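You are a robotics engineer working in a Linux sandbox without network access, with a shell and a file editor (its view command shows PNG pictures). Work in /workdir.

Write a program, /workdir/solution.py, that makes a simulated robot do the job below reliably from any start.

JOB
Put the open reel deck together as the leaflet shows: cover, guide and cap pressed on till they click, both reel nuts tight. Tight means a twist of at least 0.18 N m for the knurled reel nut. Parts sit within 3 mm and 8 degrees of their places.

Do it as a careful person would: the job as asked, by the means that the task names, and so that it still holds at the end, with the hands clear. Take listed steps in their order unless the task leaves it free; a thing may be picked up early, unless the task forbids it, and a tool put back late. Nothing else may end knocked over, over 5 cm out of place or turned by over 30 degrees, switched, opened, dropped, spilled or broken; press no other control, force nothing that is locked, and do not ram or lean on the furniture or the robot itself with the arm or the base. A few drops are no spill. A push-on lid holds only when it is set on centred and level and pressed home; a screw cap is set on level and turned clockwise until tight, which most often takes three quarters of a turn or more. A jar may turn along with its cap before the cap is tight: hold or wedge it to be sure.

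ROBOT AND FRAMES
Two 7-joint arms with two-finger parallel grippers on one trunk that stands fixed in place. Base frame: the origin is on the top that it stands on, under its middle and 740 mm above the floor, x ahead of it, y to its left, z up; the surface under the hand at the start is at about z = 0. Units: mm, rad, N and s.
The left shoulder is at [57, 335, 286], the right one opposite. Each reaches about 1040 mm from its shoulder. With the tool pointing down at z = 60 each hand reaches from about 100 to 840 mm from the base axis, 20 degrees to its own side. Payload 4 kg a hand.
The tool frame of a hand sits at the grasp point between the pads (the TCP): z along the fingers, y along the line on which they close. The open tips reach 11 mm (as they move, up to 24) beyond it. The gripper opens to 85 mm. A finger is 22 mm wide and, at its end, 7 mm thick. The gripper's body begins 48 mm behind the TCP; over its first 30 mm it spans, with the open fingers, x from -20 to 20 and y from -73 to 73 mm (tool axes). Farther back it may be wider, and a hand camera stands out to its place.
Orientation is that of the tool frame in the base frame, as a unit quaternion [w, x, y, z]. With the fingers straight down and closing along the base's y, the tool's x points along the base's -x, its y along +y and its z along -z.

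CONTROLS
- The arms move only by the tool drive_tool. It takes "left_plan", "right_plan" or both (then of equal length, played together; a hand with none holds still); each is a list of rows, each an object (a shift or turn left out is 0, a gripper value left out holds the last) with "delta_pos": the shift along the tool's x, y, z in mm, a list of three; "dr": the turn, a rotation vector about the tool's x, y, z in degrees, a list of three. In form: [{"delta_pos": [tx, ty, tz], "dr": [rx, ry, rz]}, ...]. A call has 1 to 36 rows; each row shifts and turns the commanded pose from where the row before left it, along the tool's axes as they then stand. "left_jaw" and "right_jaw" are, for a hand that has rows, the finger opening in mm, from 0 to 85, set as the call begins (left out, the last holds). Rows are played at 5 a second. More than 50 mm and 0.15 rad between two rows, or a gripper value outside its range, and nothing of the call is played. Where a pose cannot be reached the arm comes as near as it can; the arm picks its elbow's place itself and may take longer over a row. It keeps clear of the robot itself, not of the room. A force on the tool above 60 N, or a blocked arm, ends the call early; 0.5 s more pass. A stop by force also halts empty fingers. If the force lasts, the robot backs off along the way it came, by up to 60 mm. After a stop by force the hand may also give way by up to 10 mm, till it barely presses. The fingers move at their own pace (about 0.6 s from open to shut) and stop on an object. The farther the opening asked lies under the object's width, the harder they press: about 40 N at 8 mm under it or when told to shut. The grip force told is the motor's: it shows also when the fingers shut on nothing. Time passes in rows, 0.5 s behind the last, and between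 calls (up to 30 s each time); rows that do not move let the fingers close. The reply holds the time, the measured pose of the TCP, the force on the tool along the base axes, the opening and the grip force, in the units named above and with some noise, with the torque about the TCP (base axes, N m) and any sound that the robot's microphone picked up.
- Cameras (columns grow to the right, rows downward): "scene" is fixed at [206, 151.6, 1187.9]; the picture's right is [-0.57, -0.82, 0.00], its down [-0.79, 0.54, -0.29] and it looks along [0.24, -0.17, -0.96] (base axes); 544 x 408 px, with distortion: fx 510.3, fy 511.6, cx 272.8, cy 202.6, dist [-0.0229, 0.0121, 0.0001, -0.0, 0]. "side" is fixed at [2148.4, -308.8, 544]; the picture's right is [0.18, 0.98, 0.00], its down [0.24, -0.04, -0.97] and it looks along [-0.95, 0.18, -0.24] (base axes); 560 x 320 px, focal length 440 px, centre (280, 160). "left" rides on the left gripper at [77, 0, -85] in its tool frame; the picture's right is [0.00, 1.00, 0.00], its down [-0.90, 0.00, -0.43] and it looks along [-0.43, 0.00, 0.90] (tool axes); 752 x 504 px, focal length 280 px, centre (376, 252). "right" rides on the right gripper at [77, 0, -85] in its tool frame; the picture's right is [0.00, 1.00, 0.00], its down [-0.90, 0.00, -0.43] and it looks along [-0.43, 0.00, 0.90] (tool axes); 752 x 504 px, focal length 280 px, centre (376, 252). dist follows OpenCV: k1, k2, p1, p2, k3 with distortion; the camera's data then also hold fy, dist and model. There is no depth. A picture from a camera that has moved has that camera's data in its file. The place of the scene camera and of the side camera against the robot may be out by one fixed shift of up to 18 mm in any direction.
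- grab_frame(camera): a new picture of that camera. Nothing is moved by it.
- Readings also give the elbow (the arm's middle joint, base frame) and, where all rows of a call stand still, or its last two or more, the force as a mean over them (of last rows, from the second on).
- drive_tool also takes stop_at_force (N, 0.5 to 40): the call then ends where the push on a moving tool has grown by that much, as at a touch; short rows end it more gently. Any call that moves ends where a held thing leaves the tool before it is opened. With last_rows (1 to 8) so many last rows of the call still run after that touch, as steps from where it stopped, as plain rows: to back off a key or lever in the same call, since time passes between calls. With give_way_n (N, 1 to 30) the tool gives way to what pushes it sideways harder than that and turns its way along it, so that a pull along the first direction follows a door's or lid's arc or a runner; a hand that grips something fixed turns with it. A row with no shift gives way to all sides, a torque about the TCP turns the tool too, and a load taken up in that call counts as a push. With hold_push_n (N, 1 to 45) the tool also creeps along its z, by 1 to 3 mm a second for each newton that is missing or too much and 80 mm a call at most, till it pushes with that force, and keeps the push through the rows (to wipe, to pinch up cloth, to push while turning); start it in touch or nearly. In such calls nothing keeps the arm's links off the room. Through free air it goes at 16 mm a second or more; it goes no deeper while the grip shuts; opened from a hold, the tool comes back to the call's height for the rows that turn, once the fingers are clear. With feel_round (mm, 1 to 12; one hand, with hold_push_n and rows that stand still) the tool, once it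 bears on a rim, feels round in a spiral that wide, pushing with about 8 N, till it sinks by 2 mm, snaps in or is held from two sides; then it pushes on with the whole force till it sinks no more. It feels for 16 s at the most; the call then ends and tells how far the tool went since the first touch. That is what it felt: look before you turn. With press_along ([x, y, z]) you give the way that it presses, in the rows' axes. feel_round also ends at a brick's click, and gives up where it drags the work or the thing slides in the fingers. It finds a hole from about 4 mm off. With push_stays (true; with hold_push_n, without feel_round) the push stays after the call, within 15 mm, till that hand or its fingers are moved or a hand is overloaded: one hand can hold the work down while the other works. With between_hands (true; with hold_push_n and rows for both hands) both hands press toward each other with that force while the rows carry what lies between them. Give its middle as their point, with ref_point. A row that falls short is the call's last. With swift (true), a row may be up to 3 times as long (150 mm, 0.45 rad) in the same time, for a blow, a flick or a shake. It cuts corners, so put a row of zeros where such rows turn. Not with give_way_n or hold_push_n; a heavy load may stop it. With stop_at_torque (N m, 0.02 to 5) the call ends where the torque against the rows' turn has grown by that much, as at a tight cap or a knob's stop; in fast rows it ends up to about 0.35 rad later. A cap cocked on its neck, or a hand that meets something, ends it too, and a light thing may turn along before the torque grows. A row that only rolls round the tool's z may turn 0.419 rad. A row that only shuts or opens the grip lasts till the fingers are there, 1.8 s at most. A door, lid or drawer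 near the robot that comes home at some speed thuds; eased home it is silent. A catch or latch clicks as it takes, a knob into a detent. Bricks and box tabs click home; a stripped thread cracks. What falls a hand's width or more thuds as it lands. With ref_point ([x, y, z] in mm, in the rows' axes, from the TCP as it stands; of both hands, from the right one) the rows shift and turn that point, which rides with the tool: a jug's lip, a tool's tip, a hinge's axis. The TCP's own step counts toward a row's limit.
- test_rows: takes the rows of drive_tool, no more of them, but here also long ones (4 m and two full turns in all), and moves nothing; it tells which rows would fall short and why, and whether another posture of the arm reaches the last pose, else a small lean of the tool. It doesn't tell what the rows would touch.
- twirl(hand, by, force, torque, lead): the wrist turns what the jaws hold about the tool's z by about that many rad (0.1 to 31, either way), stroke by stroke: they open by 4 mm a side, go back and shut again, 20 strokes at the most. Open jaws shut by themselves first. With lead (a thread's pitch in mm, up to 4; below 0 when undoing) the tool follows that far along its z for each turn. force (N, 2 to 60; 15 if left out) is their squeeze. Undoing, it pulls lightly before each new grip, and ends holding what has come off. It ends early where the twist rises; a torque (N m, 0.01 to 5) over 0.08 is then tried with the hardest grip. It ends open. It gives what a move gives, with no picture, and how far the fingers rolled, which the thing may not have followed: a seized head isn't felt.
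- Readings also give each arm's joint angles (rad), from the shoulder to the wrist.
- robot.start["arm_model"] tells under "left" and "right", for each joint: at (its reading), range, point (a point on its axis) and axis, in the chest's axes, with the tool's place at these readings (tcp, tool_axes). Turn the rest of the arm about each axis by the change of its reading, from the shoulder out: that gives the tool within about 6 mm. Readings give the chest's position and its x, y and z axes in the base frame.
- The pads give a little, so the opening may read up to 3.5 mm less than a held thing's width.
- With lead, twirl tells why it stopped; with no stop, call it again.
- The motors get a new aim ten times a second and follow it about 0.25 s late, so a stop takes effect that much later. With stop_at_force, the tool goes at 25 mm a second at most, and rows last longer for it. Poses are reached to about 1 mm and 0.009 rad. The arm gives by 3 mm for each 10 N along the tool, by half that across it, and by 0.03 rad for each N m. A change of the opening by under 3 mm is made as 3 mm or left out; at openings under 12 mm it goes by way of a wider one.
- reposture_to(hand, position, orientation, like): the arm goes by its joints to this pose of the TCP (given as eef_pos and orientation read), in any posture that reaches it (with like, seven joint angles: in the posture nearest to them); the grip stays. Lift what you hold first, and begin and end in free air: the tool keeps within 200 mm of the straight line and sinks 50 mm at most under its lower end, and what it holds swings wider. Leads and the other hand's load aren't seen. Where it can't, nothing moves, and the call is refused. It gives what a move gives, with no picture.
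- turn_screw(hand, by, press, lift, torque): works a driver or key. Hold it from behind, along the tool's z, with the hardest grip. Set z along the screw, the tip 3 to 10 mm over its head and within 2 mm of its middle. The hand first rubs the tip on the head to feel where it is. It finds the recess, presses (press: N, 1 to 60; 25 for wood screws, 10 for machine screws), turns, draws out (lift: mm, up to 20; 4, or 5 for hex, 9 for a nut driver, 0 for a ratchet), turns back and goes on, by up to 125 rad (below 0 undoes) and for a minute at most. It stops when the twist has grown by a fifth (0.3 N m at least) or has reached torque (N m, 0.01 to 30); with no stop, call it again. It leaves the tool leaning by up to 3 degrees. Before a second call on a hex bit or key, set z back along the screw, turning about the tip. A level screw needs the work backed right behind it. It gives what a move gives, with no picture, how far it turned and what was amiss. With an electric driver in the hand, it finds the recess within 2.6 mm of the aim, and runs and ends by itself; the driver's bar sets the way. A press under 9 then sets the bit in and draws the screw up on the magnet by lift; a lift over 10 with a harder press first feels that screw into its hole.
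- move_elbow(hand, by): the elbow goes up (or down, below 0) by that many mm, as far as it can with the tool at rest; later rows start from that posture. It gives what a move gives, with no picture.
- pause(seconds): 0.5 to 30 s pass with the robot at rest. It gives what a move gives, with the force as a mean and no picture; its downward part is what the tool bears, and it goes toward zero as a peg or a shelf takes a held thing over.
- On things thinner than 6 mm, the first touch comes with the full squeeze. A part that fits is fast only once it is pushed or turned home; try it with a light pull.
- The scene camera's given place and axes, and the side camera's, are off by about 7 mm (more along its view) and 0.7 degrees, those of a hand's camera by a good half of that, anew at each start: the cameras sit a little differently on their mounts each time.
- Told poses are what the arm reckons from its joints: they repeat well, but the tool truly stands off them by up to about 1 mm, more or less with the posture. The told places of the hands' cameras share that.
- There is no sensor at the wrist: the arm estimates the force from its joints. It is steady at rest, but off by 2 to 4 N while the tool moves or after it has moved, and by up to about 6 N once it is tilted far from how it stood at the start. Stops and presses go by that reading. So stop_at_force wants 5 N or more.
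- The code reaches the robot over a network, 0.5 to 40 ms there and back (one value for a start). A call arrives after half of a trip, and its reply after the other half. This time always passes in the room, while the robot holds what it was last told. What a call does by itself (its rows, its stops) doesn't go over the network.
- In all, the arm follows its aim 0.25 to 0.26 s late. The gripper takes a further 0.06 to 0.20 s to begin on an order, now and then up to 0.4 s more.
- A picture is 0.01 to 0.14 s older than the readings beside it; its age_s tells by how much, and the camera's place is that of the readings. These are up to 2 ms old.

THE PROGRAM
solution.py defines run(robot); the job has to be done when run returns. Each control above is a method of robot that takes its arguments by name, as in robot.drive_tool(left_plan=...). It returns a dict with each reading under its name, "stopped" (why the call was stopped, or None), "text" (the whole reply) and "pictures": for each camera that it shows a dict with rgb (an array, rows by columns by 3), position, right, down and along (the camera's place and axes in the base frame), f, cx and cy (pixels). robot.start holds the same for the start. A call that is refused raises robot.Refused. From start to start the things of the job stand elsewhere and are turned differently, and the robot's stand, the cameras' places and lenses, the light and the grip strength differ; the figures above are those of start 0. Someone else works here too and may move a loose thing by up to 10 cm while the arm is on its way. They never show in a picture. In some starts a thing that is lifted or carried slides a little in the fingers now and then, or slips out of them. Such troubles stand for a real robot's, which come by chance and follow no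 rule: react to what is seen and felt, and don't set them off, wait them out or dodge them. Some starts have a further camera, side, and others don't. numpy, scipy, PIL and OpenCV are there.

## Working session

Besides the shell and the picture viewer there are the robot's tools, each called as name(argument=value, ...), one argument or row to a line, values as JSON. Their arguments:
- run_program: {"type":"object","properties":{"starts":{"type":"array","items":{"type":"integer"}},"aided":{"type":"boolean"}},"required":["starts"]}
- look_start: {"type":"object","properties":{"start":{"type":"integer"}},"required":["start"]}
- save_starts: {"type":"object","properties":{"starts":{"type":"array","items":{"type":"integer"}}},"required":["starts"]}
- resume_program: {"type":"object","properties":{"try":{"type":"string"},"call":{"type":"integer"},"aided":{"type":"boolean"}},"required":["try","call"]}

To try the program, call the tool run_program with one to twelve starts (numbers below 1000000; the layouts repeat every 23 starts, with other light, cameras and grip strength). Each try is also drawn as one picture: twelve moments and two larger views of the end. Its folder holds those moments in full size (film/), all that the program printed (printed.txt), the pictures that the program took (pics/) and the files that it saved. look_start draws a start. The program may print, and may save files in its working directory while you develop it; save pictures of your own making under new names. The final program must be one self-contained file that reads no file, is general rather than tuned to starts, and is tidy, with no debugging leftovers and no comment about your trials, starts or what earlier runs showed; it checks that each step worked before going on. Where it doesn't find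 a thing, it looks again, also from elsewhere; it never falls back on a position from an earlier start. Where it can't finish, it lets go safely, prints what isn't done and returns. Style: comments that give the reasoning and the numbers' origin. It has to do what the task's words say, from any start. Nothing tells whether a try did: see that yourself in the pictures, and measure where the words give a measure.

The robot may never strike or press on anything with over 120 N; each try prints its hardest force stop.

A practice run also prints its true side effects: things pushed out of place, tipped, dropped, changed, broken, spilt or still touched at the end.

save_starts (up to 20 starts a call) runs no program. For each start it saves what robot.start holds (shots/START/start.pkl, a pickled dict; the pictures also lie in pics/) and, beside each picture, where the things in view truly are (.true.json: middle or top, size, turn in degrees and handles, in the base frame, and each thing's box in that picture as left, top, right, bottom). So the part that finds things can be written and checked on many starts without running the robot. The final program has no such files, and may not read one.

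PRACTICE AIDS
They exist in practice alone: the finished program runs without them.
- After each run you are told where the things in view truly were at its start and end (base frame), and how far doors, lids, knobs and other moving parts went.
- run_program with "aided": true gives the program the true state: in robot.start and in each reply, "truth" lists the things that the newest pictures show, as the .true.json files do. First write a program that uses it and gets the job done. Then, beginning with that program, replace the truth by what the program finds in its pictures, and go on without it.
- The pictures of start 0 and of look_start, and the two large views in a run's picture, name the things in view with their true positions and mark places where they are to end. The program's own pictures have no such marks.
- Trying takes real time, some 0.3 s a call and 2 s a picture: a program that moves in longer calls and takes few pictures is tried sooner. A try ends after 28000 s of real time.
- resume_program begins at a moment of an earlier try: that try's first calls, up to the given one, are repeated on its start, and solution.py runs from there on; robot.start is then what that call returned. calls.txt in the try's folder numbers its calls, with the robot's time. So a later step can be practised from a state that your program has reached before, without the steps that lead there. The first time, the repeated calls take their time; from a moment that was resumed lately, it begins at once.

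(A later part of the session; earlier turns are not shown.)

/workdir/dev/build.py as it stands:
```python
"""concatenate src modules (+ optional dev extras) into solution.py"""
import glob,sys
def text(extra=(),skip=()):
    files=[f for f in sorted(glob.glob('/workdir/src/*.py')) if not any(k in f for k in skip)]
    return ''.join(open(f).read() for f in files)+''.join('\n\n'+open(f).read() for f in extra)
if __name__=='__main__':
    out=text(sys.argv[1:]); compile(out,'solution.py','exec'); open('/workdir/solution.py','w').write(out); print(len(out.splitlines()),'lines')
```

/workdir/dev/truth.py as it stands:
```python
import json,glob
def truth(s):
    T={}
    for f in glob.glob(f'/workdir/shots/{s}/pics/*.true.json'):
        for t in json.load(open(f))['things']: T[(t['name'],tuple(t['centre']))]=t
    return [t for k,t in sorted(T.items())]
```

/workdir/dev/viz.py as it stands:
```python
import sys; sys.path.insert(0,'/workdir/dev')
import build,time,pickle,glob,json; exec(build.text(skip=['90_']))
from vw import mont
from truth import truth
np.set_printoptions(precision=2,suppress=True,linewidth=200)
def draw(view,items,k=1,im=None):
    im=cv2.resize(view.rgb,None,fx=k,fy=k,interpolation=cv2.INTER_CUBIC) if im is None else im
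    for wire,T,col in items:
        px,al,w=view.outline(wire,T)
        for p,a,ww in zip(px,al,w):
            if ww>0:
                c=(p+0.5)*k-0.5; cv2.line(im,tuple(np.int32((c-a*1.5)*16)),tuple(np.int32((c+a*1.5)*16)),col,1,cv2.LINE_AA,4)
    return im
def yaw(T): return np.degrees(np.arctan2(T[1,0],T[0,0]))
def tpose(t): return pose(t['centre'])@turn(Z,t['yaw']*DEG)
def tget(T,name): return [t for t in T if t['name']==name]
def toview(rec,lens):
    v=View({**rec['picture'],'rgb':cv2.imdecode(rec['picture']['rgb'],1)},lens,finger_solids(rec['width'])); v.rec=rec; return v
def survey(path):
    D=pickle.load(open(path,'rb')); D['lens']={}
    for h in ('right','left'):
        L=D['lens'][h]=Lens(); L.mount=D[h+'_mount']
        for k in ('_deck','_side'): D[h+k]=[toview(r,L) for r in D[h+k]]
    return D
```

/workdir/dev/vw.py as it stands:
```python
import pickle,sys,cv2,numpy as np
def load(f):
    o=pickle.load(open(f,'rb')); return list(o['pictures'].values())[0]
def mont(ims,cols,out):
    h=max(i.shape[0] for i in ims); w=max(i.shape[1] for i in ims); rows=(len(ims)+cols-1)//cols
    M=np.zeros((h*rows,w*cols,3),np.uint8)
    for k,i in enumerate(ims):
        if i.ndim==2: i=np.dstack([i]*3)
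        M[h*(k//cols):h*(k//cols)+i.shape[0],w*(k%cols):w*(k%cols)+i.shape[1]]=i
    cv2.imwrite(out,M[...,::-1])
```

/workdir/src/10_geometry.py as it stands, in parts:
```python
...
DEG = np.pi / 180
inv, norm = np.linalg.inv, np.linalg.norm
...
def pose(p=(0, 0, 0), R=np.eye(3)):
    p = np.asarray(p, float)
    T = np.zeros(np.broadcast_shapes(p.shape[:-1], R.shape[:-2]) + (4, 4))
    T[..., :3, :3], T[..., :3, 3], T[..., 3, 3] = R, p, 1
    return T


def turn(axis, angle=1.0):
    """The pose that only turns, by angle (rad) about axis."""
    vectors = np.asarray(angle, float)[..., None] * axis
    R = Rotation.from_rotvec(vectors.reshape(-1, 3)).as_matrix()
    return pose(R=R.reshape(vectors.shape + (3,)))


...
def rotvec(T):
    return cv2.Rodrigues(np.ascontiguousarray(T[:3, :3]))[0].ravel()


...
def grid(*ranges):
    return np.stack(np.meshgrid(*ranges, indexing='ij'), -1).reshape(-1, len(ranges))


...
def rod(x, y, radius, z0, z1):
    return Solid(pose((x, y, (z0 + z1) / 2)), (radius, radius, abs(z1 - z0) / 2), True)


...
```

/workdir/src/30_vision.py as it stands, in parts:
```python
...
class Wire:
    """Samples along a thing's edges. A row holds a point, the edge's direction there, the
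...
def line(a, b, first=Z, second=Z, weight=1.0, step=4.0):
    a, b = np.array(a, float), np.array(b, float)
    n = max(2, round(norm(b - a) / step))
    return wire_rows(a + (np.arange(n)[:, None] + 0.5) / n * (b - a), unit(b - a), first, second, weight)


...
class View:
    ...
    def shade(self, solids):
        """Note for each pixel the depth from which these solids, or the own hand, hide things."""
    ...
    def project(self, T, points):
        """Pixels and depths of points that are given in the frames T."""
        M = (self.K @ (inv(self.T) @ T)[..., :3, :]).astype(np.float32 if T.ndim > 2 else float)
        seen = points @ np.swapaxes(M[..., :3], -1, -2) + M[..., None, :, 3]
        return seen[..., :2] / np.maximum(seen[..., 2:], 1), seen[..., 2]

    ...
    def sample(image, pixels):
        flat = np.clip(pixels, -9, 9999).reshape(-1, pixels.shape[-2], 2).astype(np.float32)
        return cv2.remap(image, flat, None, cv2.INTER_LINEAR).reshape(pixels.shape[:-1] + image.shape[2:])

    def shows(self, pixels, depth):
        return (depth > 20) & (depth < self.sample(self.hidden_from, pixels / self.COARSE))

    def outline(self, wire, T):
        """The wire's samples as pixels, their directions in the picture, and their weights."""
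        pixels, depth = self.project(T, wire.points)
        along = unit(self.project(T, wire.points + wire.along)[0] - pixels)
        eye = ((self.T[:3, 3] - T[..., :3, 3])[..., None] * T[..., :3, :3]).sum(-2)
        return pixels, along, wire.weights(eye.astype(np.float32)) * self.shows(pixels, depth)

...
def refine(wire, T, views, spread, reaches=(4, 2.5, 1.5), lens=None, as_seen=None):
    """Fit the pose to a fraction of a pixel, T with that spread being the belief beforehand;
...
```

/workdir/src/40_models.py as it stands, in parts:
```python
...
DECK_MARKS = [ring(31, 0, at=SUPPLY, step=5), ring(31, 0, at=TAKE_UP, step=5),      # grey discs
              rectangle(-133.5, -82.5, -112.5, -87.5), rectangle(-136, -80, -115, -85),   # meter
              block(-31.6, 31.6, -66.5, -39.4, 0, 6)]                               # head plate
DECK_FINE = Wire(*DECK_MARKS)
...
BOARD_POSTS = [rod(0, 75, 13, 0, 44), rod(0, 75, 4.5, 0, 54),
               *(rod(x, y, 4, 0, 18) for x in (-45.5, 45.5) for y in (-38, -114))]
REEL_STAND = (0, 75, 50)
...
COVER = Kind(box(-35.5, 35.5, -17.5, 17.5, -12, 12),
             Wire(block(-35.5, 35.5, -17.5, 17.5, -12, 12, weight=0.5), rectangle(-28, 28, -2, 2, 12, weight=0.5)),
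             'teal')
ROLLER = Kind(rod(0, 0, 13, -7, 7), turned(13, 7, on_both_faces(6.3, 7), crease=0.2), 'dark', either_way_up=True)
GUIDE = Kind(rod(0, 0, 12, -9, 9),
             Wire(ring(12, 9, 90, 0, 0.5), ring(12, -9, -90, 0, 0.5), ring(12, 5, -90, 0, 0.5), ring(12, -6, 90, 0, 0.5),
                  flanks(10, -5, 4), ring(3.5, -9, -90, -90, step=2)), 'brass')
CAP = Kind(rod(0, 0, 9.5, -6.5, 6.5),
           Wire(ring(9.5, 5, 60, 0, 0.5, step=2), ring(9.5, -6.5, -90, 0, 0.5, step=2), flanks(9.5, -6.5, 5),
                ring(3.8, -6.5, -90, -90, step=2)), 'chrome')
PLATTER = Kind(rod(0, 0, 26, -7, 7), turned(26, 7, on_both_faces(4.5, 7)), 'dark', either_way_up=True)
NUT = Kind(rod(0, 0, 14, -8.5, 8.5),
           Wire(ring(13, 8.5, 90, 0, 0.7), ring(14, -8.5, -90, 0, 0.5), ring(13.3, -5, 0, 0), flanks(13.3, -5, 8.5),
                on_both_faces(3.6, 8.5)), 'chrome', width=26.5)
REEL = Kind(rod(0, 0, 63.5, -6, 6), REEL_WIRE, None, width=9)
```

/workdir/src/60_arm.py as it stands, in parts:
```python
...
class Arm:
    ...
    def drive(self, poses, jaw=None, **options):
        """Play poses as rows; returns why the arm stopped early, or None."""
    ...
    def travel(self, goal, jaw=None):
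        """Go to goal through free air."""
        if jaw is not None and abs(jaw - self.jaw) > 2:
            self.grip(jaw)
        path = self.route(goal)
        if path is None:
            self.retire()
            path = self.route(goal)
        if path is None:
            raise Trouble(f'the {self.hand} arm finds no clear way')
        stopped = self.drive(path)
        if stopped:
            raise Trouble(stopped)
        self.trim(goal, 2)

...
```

View /workdir/v/a.png

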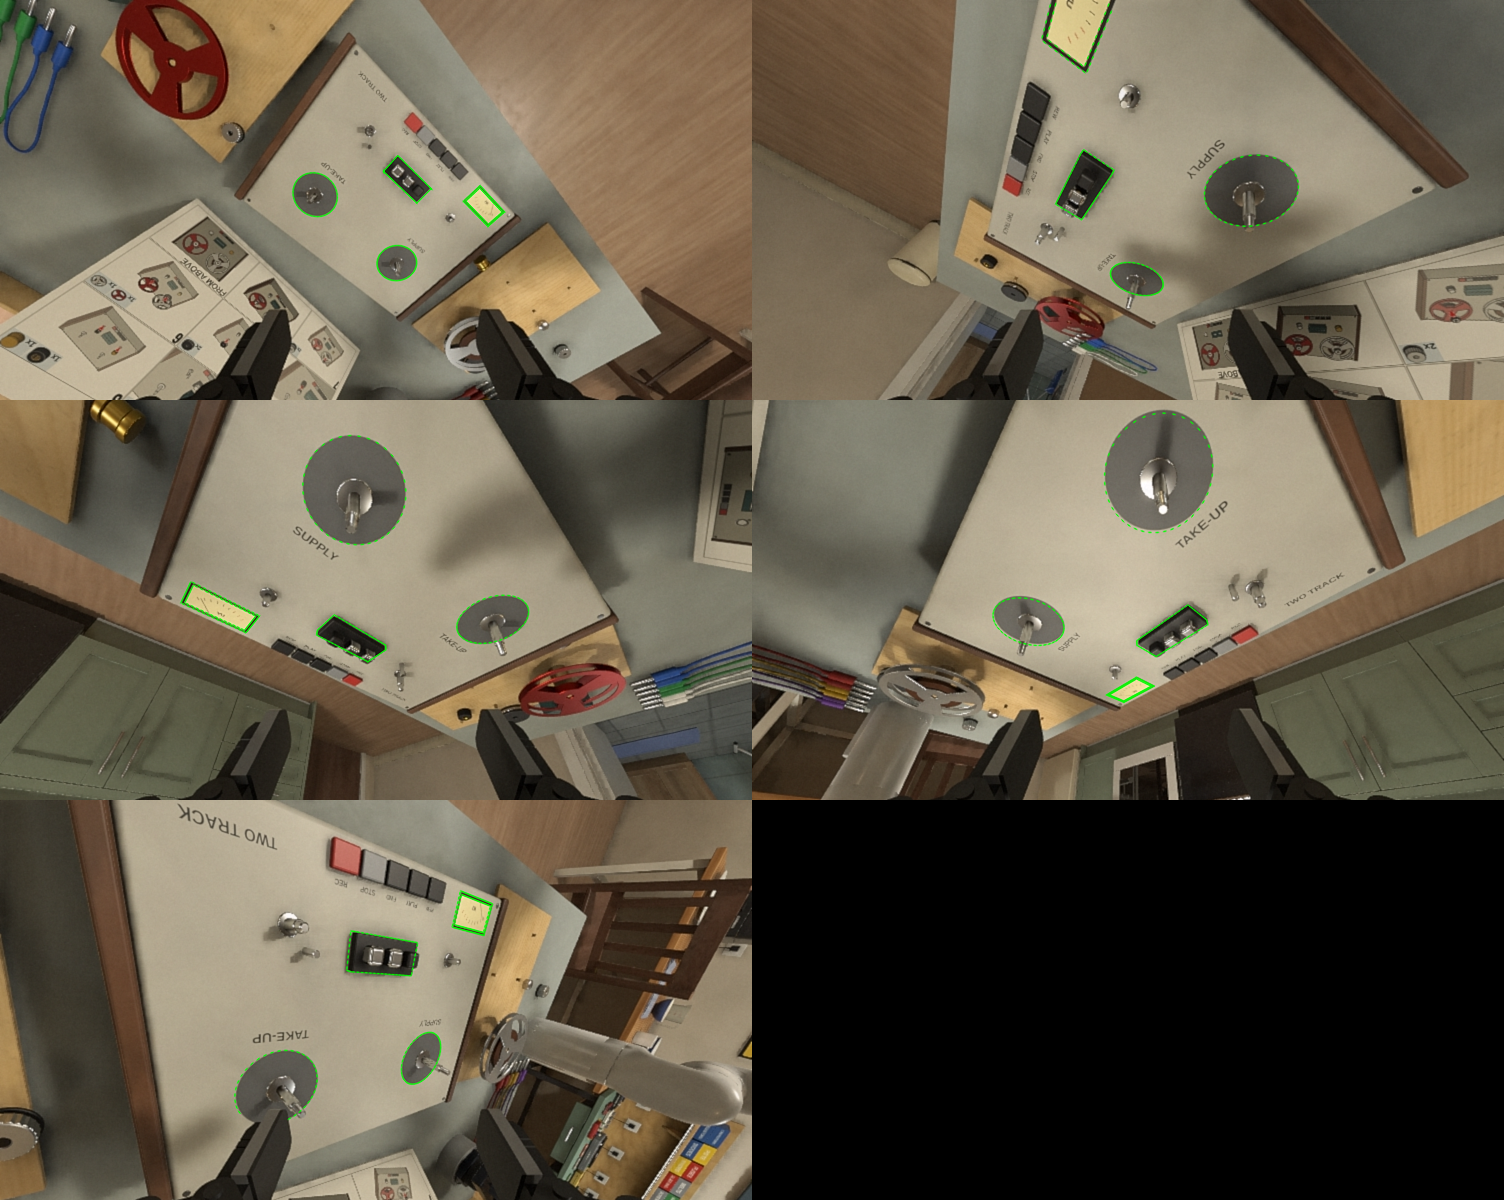

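```bash
cd /workdir && cat > dev/t9.py <<'E'
exec(open('/workdir/dev/viz.py').read())
D=survey('runs/010_start18/survey.pkl'); h='left'; T=D[h+'_T']; L=D['lens'][h]; V=D[h+'_deck']
W=Wire(DECK_MARKS[0],DECK_MARKS[1],DECK_MARKS[4])
for v in V: v.shade([])
print([v.rec['picture']['age_s'] for v in V])
for use in ([0,1,2,3,4],[0,1,2,4],[0,1,2,3],[0,2,3,4],[0,1,3,4]):
    m=L.mount.copy(); vs=[V[i] for i in use]
    T2,sh=refine(W,T,vs,(8,8,1,.002,.002,.03),(12,8,5,3),L); T2,sh=refine(DECK_FINE,T2,vs,(8,8,1,.002,.002,.03),(2,1.5),L)
    print(use,T2[:3,3],round(yaw(T2),2),round(sh,2),L.mount[:3,3],np.degrees(rotvec(L.mount)),norm([refine(W,T2,[v],(2,2,0,0,0,0),(6,4,2))[0][:2,3]-T2[:2,3] for v in V],axis=1)); L.mount=m
E
python3 dev/t9.py; grep -B3 -A1 grab runs/010_start18/calls.txt | sed -n 60,90p
```

```text
[0.024, 0.045, 0.022, 0.054, 0.028]
[0, 1, 2, 3, 4] [498.97  16.55  68.7 ] 46.9 0.86 [-1.31 -6.61 -6.94] [-0.1  -0.37  0.79] [0.41 0.19 0.06 1.56 0.35]
[0, 1, 2, 4] [498.91  16.47  68.89] 46.84 0.94 [-1.24 -6.65 -7.07] [-0.11 -0.38  0.8 ] [0.49 0.24 0.04 1.78 0.18]
[0, 1, 2, 3] [499.73  16.85  65.85] 47.18 0.92 [-0.94 -8.4  -4.43] [-0.11 -0.37  0.45] [0.12 0.06 0.21 0.23 3.39]
[0, 2, 3, 4] [498.85  16.76  69.34] 46.8 0.84 [-0.7  -6.5  -7.49] [-0.16 -0.47  0.79] [0.2  0.65 0.06 1.69 0.23]
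[0, 1, 3, 4] [499.08  17.2   68.82] 47.08 0.91 [-1.11 -5.18 -6.69] [ 0.06 -0.42  0.56] [0.09 0.16 1.04 0.23 1.04]
60 158.8 s grab_frame
61 161.1 s drive_tool
62 161.8 s drive_tool
63 161.8 s grab_frame
64 164.3 s drive_tool
65 164.3 s grab_frame
66 166.5 s drive_tool
67 166.5 s grab_frame
68 169.4 s drive_tool
69 169.4 s grab_frame
70 174.3 s drive_tool
71 174.3 s grab_frame
72 176.2 s drive_tool
73 176.2 s grab_frame
74 181.2 s drive_tool
75 181.2 s grab_frame
76 183.7 s drive_tool
77 183.7 s grab_frame
78 187.6 s drive_tool
79 187.6 s grab_frame
80 190.1 s drive_tool
81 190.1 s grab_frame
82 194.1 s drive_tool
83 194.1 s grab_frame
84 198.2 s drive_tool
```

```bash
cd /workdir && sed -n 36,58p runs/010_start18/calls.txt | tr '\n' ';'; python3 - <<'E'
s=open('/workdir/src/60_arm.py').read()
s=s.replace("        stopped = self.drive(path)\n        if stopped:","        stopped = self.drive(path + [goal] * 3)     # still rows, for the arm to come to rest\n        if stopped:")
open('/workdir/src/60_arm.py','w').write(s)
E
cat > dev/t10.py <<'E'
exec(open('/workdir/dev/viz.py').read())
# rectify boards, reels to check pegs; and find boards/reels
ims=[]
for f in ('runs/010_start14','runs/010_start21'):
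  D=survey(f+'/survey.pkl')
  for name in ('reel board','roller board'):
    t=tget(D['truth'],name)[0]; T=pose((*t['centre'][:2],9))@turn(Z,t['yaw']*DEG); h='right' if name=='reel board' else 'left'
    for v in D[h+'_side'][:2]:
        g=grid(np.arange(170,-170,-.6),np.arange(-110,110,.6),[0])[:,[1,0,2]]; px,_=v.project(T,g); n=len(np.arange(-110,110,.6))
        im=cv2.remap(v.rgb,px.reshape(-1,n,2).astype(np.float32),None,cv2.INTER_CUBIC)
        for x in (-45.5,45.5):
            for y in (-38,-114): cv2.circle(im,(int((x+110)/.6),int((170-y)/.6)),12,(0,255,0),1)
        ims.append(im)
mont(ims,4,'v/a.png')
E
python3 dev/t10.py
```

```text
36 90.2 s drive_tool;37 90.2 s grab_frame;38 98.3 s drive_tool;39 105.8 s drive_tool;40 105.9 s grab_frame;41 111.1 s drive_tool;42 111.2 s grab_frame;43 113.6 s drive_tool;44 113.6 s grab_frame;45 117.5 s drive_tool;46 117.5 s grab_frame;47 121.4 s drive_tool;48 125.5 s drive_tool;49 125.5 s grab_frame;50 131.4 s drive_tool;51 131.4 s grab_frame;52 135.7 s drive_tool;53 135.7 s grab_frame;54 143.6 s drive_tool;55 148.8 s drive_tool;56 148.9 s grab_frame;57 154.5 s drive_tool;58 154.6 s grab_frame;
```

View /workdir/v/a.png

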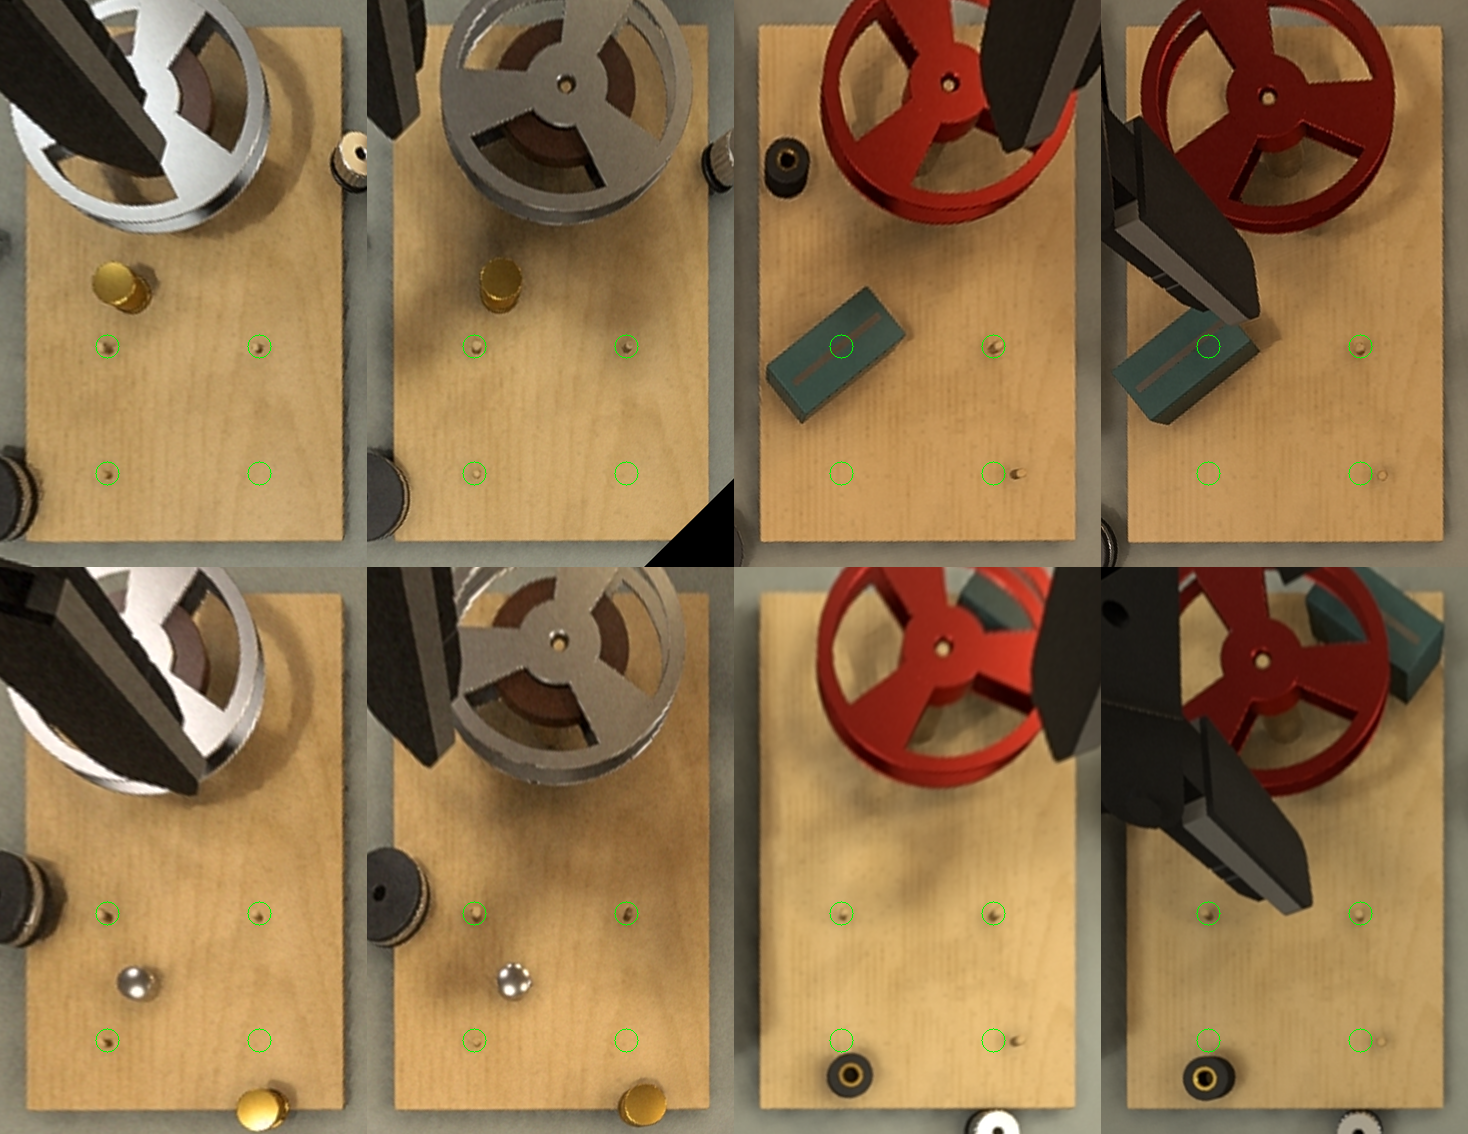

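```bash
cd /workdir && python3 - <<'E'
s=open('/workdir/src/40_models.py').read()
s=s.replace("*(rod(x, y, 4, 0, 18) for x in (-45.5, 45.5) for y in (-38, -114))]","*(rod(x, y, 4, 0, 18) for x, y in ((-45.5, -38), (45.5, -38), (-45.5, -114), (59, -114)))]")
open('/workdir/src/40_models.py','w').write(s)
E
cat >> dev/viz.py <<'E'
KINDS={'head cover':COVER,'rubber pinch roller':ROLLER,'brass tape guide':GUIDE,'roller cap':CAP,'reel platter':PLATTER,'knurled reel nut':NUT,'silver tape reel':REEL,'empty red reel':REEL}
def crop(v,p,mm=24,n=190,items=()):
    px,d=v.project(np.eye(4),np.array([p],float)); r=mm*279.9/d[0]; k=n/(2*r)
    M=np.array([[k,0,n/2-k*px[0,0]],[0,k,n/2-k*px[0,1]]]); im=cv2.warpAffine(v.rgb,M,(n,n),flags=cv2.INTER_CUBIC)
    for wire,T,col in items:
        q,al,w=v.outline(wire,T)
        for a,b,ww in zip(q@M[:,:2].T+M[:,2],al,w):
            if ww>0: cv2.line(im,tuple(np.int32((a-b*2)*16)),tuple(np.int32((a+b*2)*16)),col,1,cv2.LINE_AA,4)
    return im
E
cat > dev/t11.py <<'E'
exec(open('/workdir/dev/viz.py').read())
from collections import defaultdict
S=defaultdict(list); crops=defaultdict(list)
def col(v,T,pts):
    px,d=v.project(T,np.array(pts,float)); ok=v.shows(px,d); c=v.sample(v.rgb,px)[ok].astype(float); return np.median(c,0) if len(c)>2 else None
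for f in sorted(glob.glob('runs/010_*/survey.pkl')):
    D=survey(f)
    for h in ('right','left'):
        pl=[col(v,D[h+'_T'],grid(np.arange(-140,141,20.),np.arange(-110,111,20.),[0])) for v in D[h+'_deck']]
        ref=np.median(pl,0); g=ref.mean()/ref
        bt=[t for t in D['truth'] if 'board' in t['name'] and (inv(D[h+'_T'])@tpose(t))[0,3]*D[h+'_s']>0][0]; B=pose((*bt['centre'][:2],9))@turn(Z,bt['yaw']*DEG)
        bo=[col(v,B,grid(np.arange(-80,81,20.),np.arange(-140,0,20.),[0])) for v in D[h+'_side']]
        ta=[col(v,B@pose((0,0,-9)),grid(D[h+'_s']*np.arange(110,170,10.),np.arange(-140,100,20.),[0])) for v in D[h+'_side']]
        print(f[14:17],h[0],'plate',ref.round(),[int(p.mean()) for p in pl],'board',[int(p.mean()) for p in bo if p is not None],(np.median([p for p in bo if p is not None],0)*g/ref.mean()),'table',(np.median([p for p in ta if p is not None],0)*g/ref.mean()))
        for name,T,recs in D[h+'_close']:
            k=KINDS[name]
            for r in recs:
                v=toview(r,D['lens'][h]); a=np.arange(12)*30*DEG; R=k.body.half[1]*0.7
                c=col(v,T,np.c_[R*np.cos(a),R*np.sin(a),0*a+k.height/2])
                if c is not None: S[name].append(c*g/ref.mean())
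            crops[name].append(crop(v,T[:3,3],max(24,k.body.half[0]*1.4),130))
for n,c in S.items():
    c=np.array(c); l=np.log(c+0.05); print(n,'lum',np.percentile(c.mean(1),[0,10,50,90,100]),'r-g',np.percentile(l[:,0]-l[:,1],[0,10,50,90,100]),'g-b',np.percentile(l[:,1]-l[:,2],[0,10,50,90,100]))
ims=[]
for n in crops: ims+=(crops[n]+[crops[n][0]*0]*24)[:12 if len(crops[n])<=12 else 24]
mont(ims,12,'v/a.png')
E
python3 dev/t11.py
```

```text
0/s r plate [195. 174. 148.] [185, 166, 177, 149, 172] board [167, 186, 181, 188] [1.21 1.08 0.85] table [0.89 0.94 0.99]
0/s l plate [176. 178. 162.] [170, 157, 182, 184, 172] board [141, 154, 158, 164] [1.06 0.91 0.71] table [0.69 0.72 0.73]
14/ r plate [159. 148. 124.] [143, 153, 144, 135, 126] board [148, 150, 153, 168] [1.23 1.07 0.83] table [0.85 0.9  0.93]
14/ l plate [177. 156. 124.] [158, 136, 152, 161, 144] board [139, 134, 144, 128] [1.05 0.9  0.67] table [0.76 0.77 0.8 ]
15/ r plate [186. 183. 167.] [180, 178, 190, 171, 159] board [176, 181, 171, 181] [1.15 1.02 0.81] table [0.87 0.92 0.96]
15/ l plate [212. 198. 172.] [187, 190, 194, 194, 205] board [180, 186, 179, 174] [1.09 0.94 0.72] table [0.75 0.79 0.81]
18/ r plate [173. 162. 137.] [157, 174, 160, 141, 143] board [155, 178, 188, 188] [1.33 1.18 0.93] table [0.96 1.01 1.05]
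18/ l plate [174. 164. 140.] [159, 145, 155, 166, 160] board [140, 136, 144, 132] [1.02 0.88 0.65] table [0.65 0.68 0.69]
20/ r plate [185. 175. 148.] [160, 170, 182, 161, 170] board [171, 177, 174, 161] [1.18 1.04 0.8 ] table [0.89 0.94 0.99]
20/ l plate [188. 172. 144.] [165, 171, 188, 167, 167] board [161, 159, 158, 163] [1.12 0.96 0.72] table [0.83 0.87 0.87]
21/ r plate [186. 166. 134.] [162, 162, 164, 145, 151] board [154, 144, 155, 151] [1.08 0.95 0.74] table [0.75 0.8  0.83]
21/ l plate [172. 164. 138.] [165, 158, 161, 151, 157] board [168, 138, 147, 163] [1.15 0.99 0.76] table [0.84 0.87 0.87]
3/s r plate [193. 185. 158.] [178, 200, 189, 170, 156] board [181, 184, 183, 194] [1.2  1.04 0.81] table [0.9  0.95 0.99]
3/s l plate [187. 173. 147.] [165, 152, 178, 175, 169] board [169, 146, 159, 176] [1.14 0.98 0.76] table [0.72 0.74 0.73]
5/s r plate [182. 175. 152.] [169, 184, 180, 147, 133] board [167, 149, 158, 168] [1.1  0.97 0.76] table [0.79 0.84 0.89]
5/s l plate [182. 165. 140.] [162, 143, 177, 169, 158] board [153, 150, 155, 140] [1.09 0.95 0.71] table [0.74 0.77 0.76]
6/s r plate [212. 204. 176.] [197, 200, 200, 179, 159] board [186, 179, 201, 196] [1.08 0.99 0.81] table [0.82 0.87 0.92]
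6/s l plate [199. 192. 168.] [188, 160, 189, 186, 182] board [160, 167, 182, 162] [1.04 0.9  0.68] table [0.8  0.82 0.83]
7/s r plate [167. 156. 136.] [158, 153, 161, 147, 132] board [165, 127, 166, 166] [1.25 1.1  0.85] table [0.9  0.96 1.  ]
7/s l plate [180. 168. 144.] [170, 164, 163, 178, 153] board [158, 152, 170, 163] [1.16 0.99 0.74] table [0.84 0.86 0.86]
9/s r plate [159. 151. 128.] [146, 168, 154, 133, 124] board [159, 133, 181, 178] [1.32 1.16 0.94] table [0.92 0.96 1.01]
9/s l plate [156. 144. 121.] [144, 117, 130, 156, 140] board [127, 135, 142, 139] [1.16 0.99 0.74] table [0.82 0.85 0.85]
reel platter lum [0.21 0.26 0.36 0.48 0.61] r-g [-0.05 -0.03 -0.01  0.02  0.03] g-b [-0.1  -0.07 -0.06 -0.02 -0.  ]
knurled reel nut lum [0.46 0.62 1.08 1.51 1.62] r-g [-0.11 -0.07 -0.01  0.05  0.08] g-b [-0.21 -0.14 -0.04  0.06  0.1 ]
roller cap lum [0.45 0.47 0.67 0.79 0.81] r-g [-0.02 -0.    0.03  0.08  0.08] g-b [-0.06 -0.05 -0.01  0.07  0.09]
brass tape guide lum [0.32 0.41 0.52 1.07 1.39] r-g [-0.02  0.04  0.18  0.21  0.25] g-b [0.14 0.26 0.71 0.78 0.99]
rubber pinch roller lum [0.2  0.23 0.27 0.33 0.37] r-g [0.   0.01 0.02 0.05 0.2 ] g-b [-0.04 -0.03  0.    0.07  0.18]
head cover lum [0.32 0.4  0.45 0.58 0.66] r-g [-0.34 -0.31 -0.27 -0.18 -0.11] g-b [-0.09 -0.07 -0.05 -0.03  0.02]
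```

View /workdir/v/a.png

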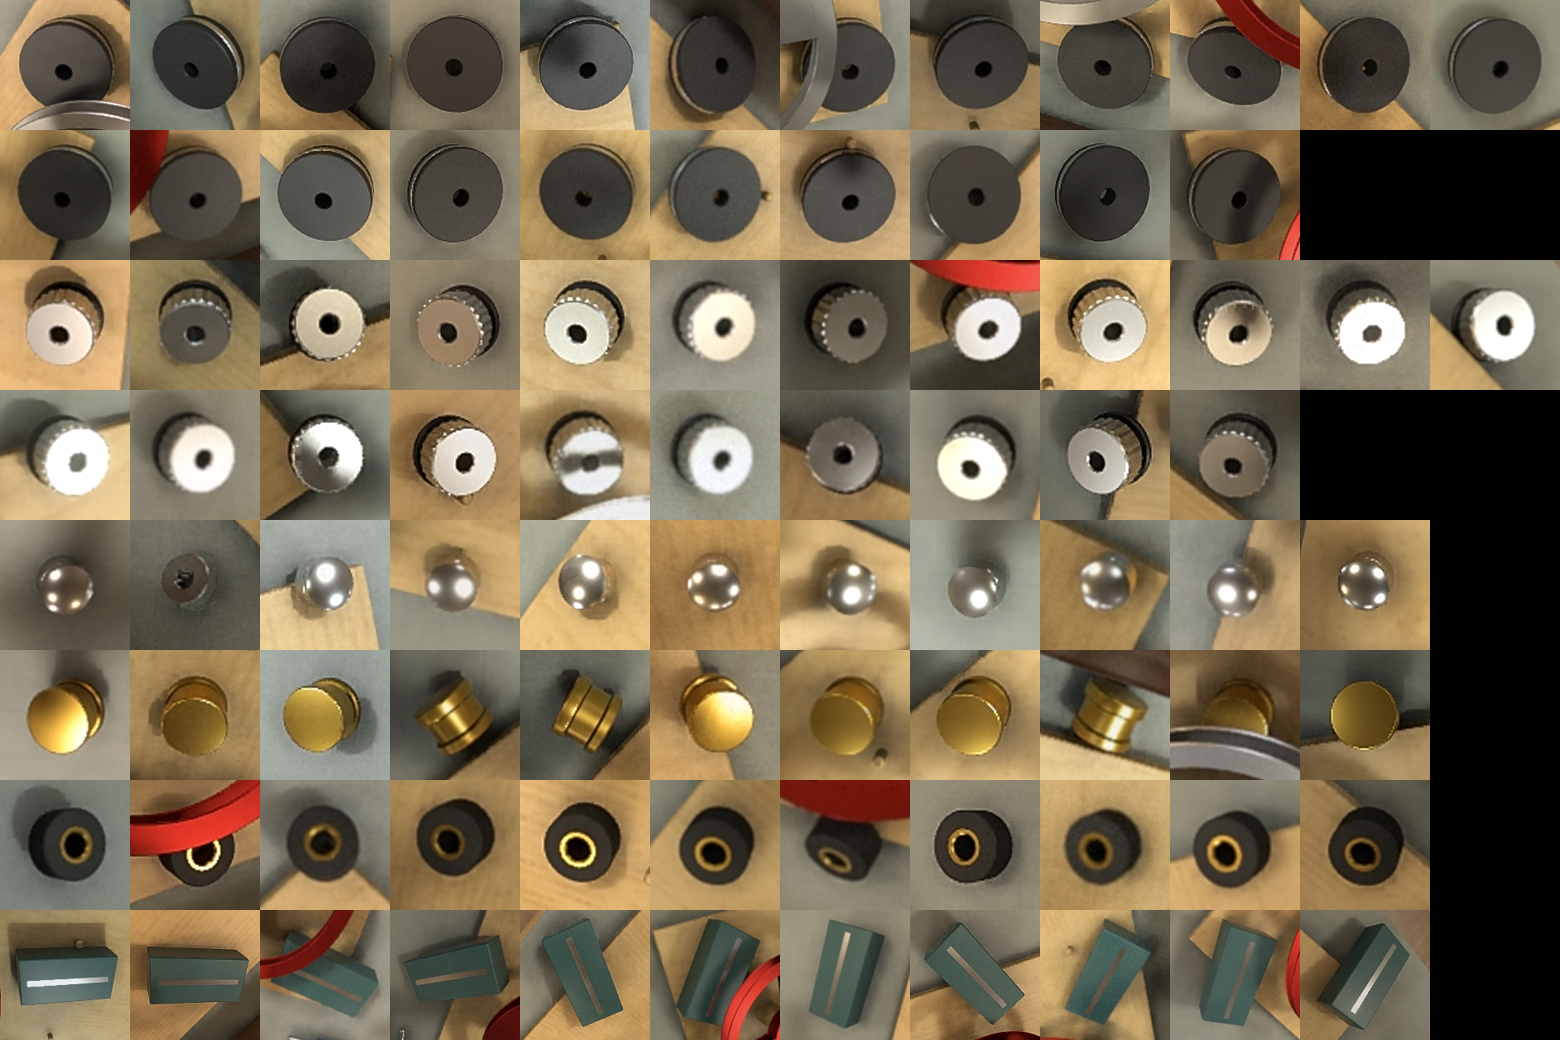

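```bash
cd /workdir && ls -la . src dev runs | head -120 && wc -l src/*
```

```text
.:
total 84
drwxr-xr-x  9 agent agent  4096 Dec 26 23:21 .
drwxr-xr-x 22 root  root   4096 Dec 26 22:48 ..
drwxr-xr-x  2 agent agent  4096 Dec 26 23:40 dev
drwxr-xr-x  2 agent agent  4096 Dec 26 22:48 pics
drwxr-xr-x 23 agent agent  4096 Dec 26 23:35 runs
drwxr-xr-x 35 agent agent  4096 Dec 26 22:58 shots
-rw-r--r--  1 agent agent 46389 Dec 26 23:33 solution.py
drwxr-xr-x  2 agent agent  4096 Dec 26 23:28 src
drwxr-xr-x  3 agent agent  4096 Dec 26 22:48 start0
drwxr-xr-x  2 agent agent  4096 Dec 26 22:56 v

dev:
total 120
drwxr-xr-x 2 agent agent 4096 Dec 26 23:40 .
drwxr-xr-x 9 agent agent 4096 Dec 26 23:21 ..
-rw-r--r-- 1 agent agent 2700 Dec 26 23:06 ba.py
-rw-r--r-- 1 agent agent 1304 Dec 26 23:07 ba2.npy
-rw-r--r-- 1 agent agent 2850 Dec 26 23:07 ba2.py
-rw-r--r-- 1 agent agent  476 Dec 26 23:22 build.py
-rw-r--r-- 1 agent agent 1169 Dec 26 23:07 cut.py
-rw-r--r-- 1 agent agent 3001 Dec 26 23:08 cut2.py
-rw-r--r-- 1 agent agent 1195 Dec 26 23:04 dry.py
-rw-r--r-- 1 agent agent  859 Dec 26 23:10 e1.py
-rw-r--r-- 1 agent agent 2177 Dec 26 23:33 e2.py
-rw-r--r-- 1 agent agent 1732 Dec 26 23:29 fake.py
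-rw-r--r-- 1 agent agent  208 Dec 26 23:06 he.npy
-rw-r--r-- 1 agent agent  720 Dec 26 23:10 leaf.py
-rw-r--r-- 1 agent agent 4732 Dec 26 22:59 lib0.py
-rw-r--r-- 1 agent agent  567 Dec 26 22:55 t1.py
-rw-r--r-- 1 agent agent  780 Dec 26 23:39 t10.py
-rw-r--r-- 1 agent agent 1921 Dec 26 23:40 t11.py
-rw-r--r-- 1 agent agent 1142 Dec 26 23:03 t2.py
-rw-r--r-- 1 agent agent 1302 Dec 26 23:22 t3.py
-rw-r--r-- 1 agent agent  871 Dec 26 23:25 t4.py
-rw-r--r-- 1 agent agent 1492 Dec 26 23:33 t5.py
-rw-r--r-- 1 agent agent  423 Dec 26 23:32 t6.py
-rw-r--r-- 1 agent agent  956 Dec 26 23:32 t7.py
-rw-r--r-- 1 agent agent  845 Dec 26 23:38 t8.py
-rw-r--r-- 1 agent agent  679 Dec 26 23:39 t9.py
-rw-r--r-- 1 agent agent  231 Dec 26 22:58 truth.py
-rw-r--r-- 1 agent agent 1830 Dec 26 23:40 viz.py
-rw-r--r-- 1 agent agent  469 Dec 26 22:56 vw.py

runs:
total 92
drwxr-xr-x 23 agent agent 4096 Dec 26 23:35 .
drwxr-xr-x  9 agent agent 4096 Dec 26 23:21 ..
drwxr-xr-x  4 agent agent 4096 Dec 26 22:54 003_start2
drwxr-xr-x  4 agent agent 4096 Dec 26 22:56 004_start2
drwxr-xr-x  4 agent agent 4096 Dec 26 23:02 006_start11
drwxr-xr-x  4 agent agent 4096 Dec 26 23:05 007_start11
drwxr-xr-x  4 agent agent 4096 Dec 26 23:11 008_start0
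drwxr-xr-x  4 agent agent 4096 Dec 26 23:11 008_start11
drwxr-xr-x  4 agent agent 4096 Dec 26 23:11 008_start13
drwxr-xr-x  4 agent agent 4096 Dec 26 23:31 009_start15
drwxr-xr-x  4 agent agent 4096 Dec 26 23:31 009_start6
drwxr-xr-x  4 agent agent 4096 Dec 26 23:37 010_start0
drwxr-xr-x  4 agent agent 4096 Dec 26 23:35 010_start1
drwxr-xr-x  4 agent agent 4096 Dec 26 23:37 010_start14
drwxr-xr-x  4 agent agent 4096 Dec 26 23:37 010_start15
drwxr-xr-x  4 agent agent 4096 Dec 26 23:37 010_start18
drwxr-xr-x  4 agent agent 4096 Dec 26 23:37 010_start20
drwxr-xr-x  4 agent agent 4096 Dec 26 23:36 010_start21
drwxr-xr-x  4 agent agent 4096 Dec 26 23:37 010_start3
drwxr-xr-x  4 agent agent 4096 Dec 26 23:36 010_start5
drwxr-xr-x  4 agent agent 4096 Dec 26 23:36 010_start6
drwxr-xr-x  4 agent agent 4096 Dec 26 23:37 010_start7
drwxr-xr-x  4 agent agent 4096 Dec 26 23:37 010_start9

src:
total 68
drwxr-xr-x 2 agent agent  4096 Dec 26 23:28 .
drwxr-xr-x 9 agent agent  4096 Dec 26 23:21 ..
-rw-r--r-- 1 agent agent  5783 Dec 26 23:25 10_geometry.py
-rw-r--r-- 1 agent agent  4746 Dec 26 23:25 20_robot_model.py
-rw-r--r-- 1 agent agent 12290 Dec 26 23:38 30_vision.py
-rw-r--r-- 1 agent agent  5235 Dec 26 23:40 40_models.py
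-rw-r--r-- 1 agent agent  2209 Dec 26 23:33 50_world.py
-rw-r--r-- 1 agent agent 10991 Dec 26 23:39 60_arm.py
-rw-r--r-- 1 agent agent  3697 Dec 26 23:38 70_survey.py
  152 src/10_geometry.py
   98 src/20_robot_model.py
  233 src/30_vision.py
   91 src/40_models.py
   48 src/50_world.py
  231 src/60_arm.py
   77 src/70_survey.py
  930 total
```

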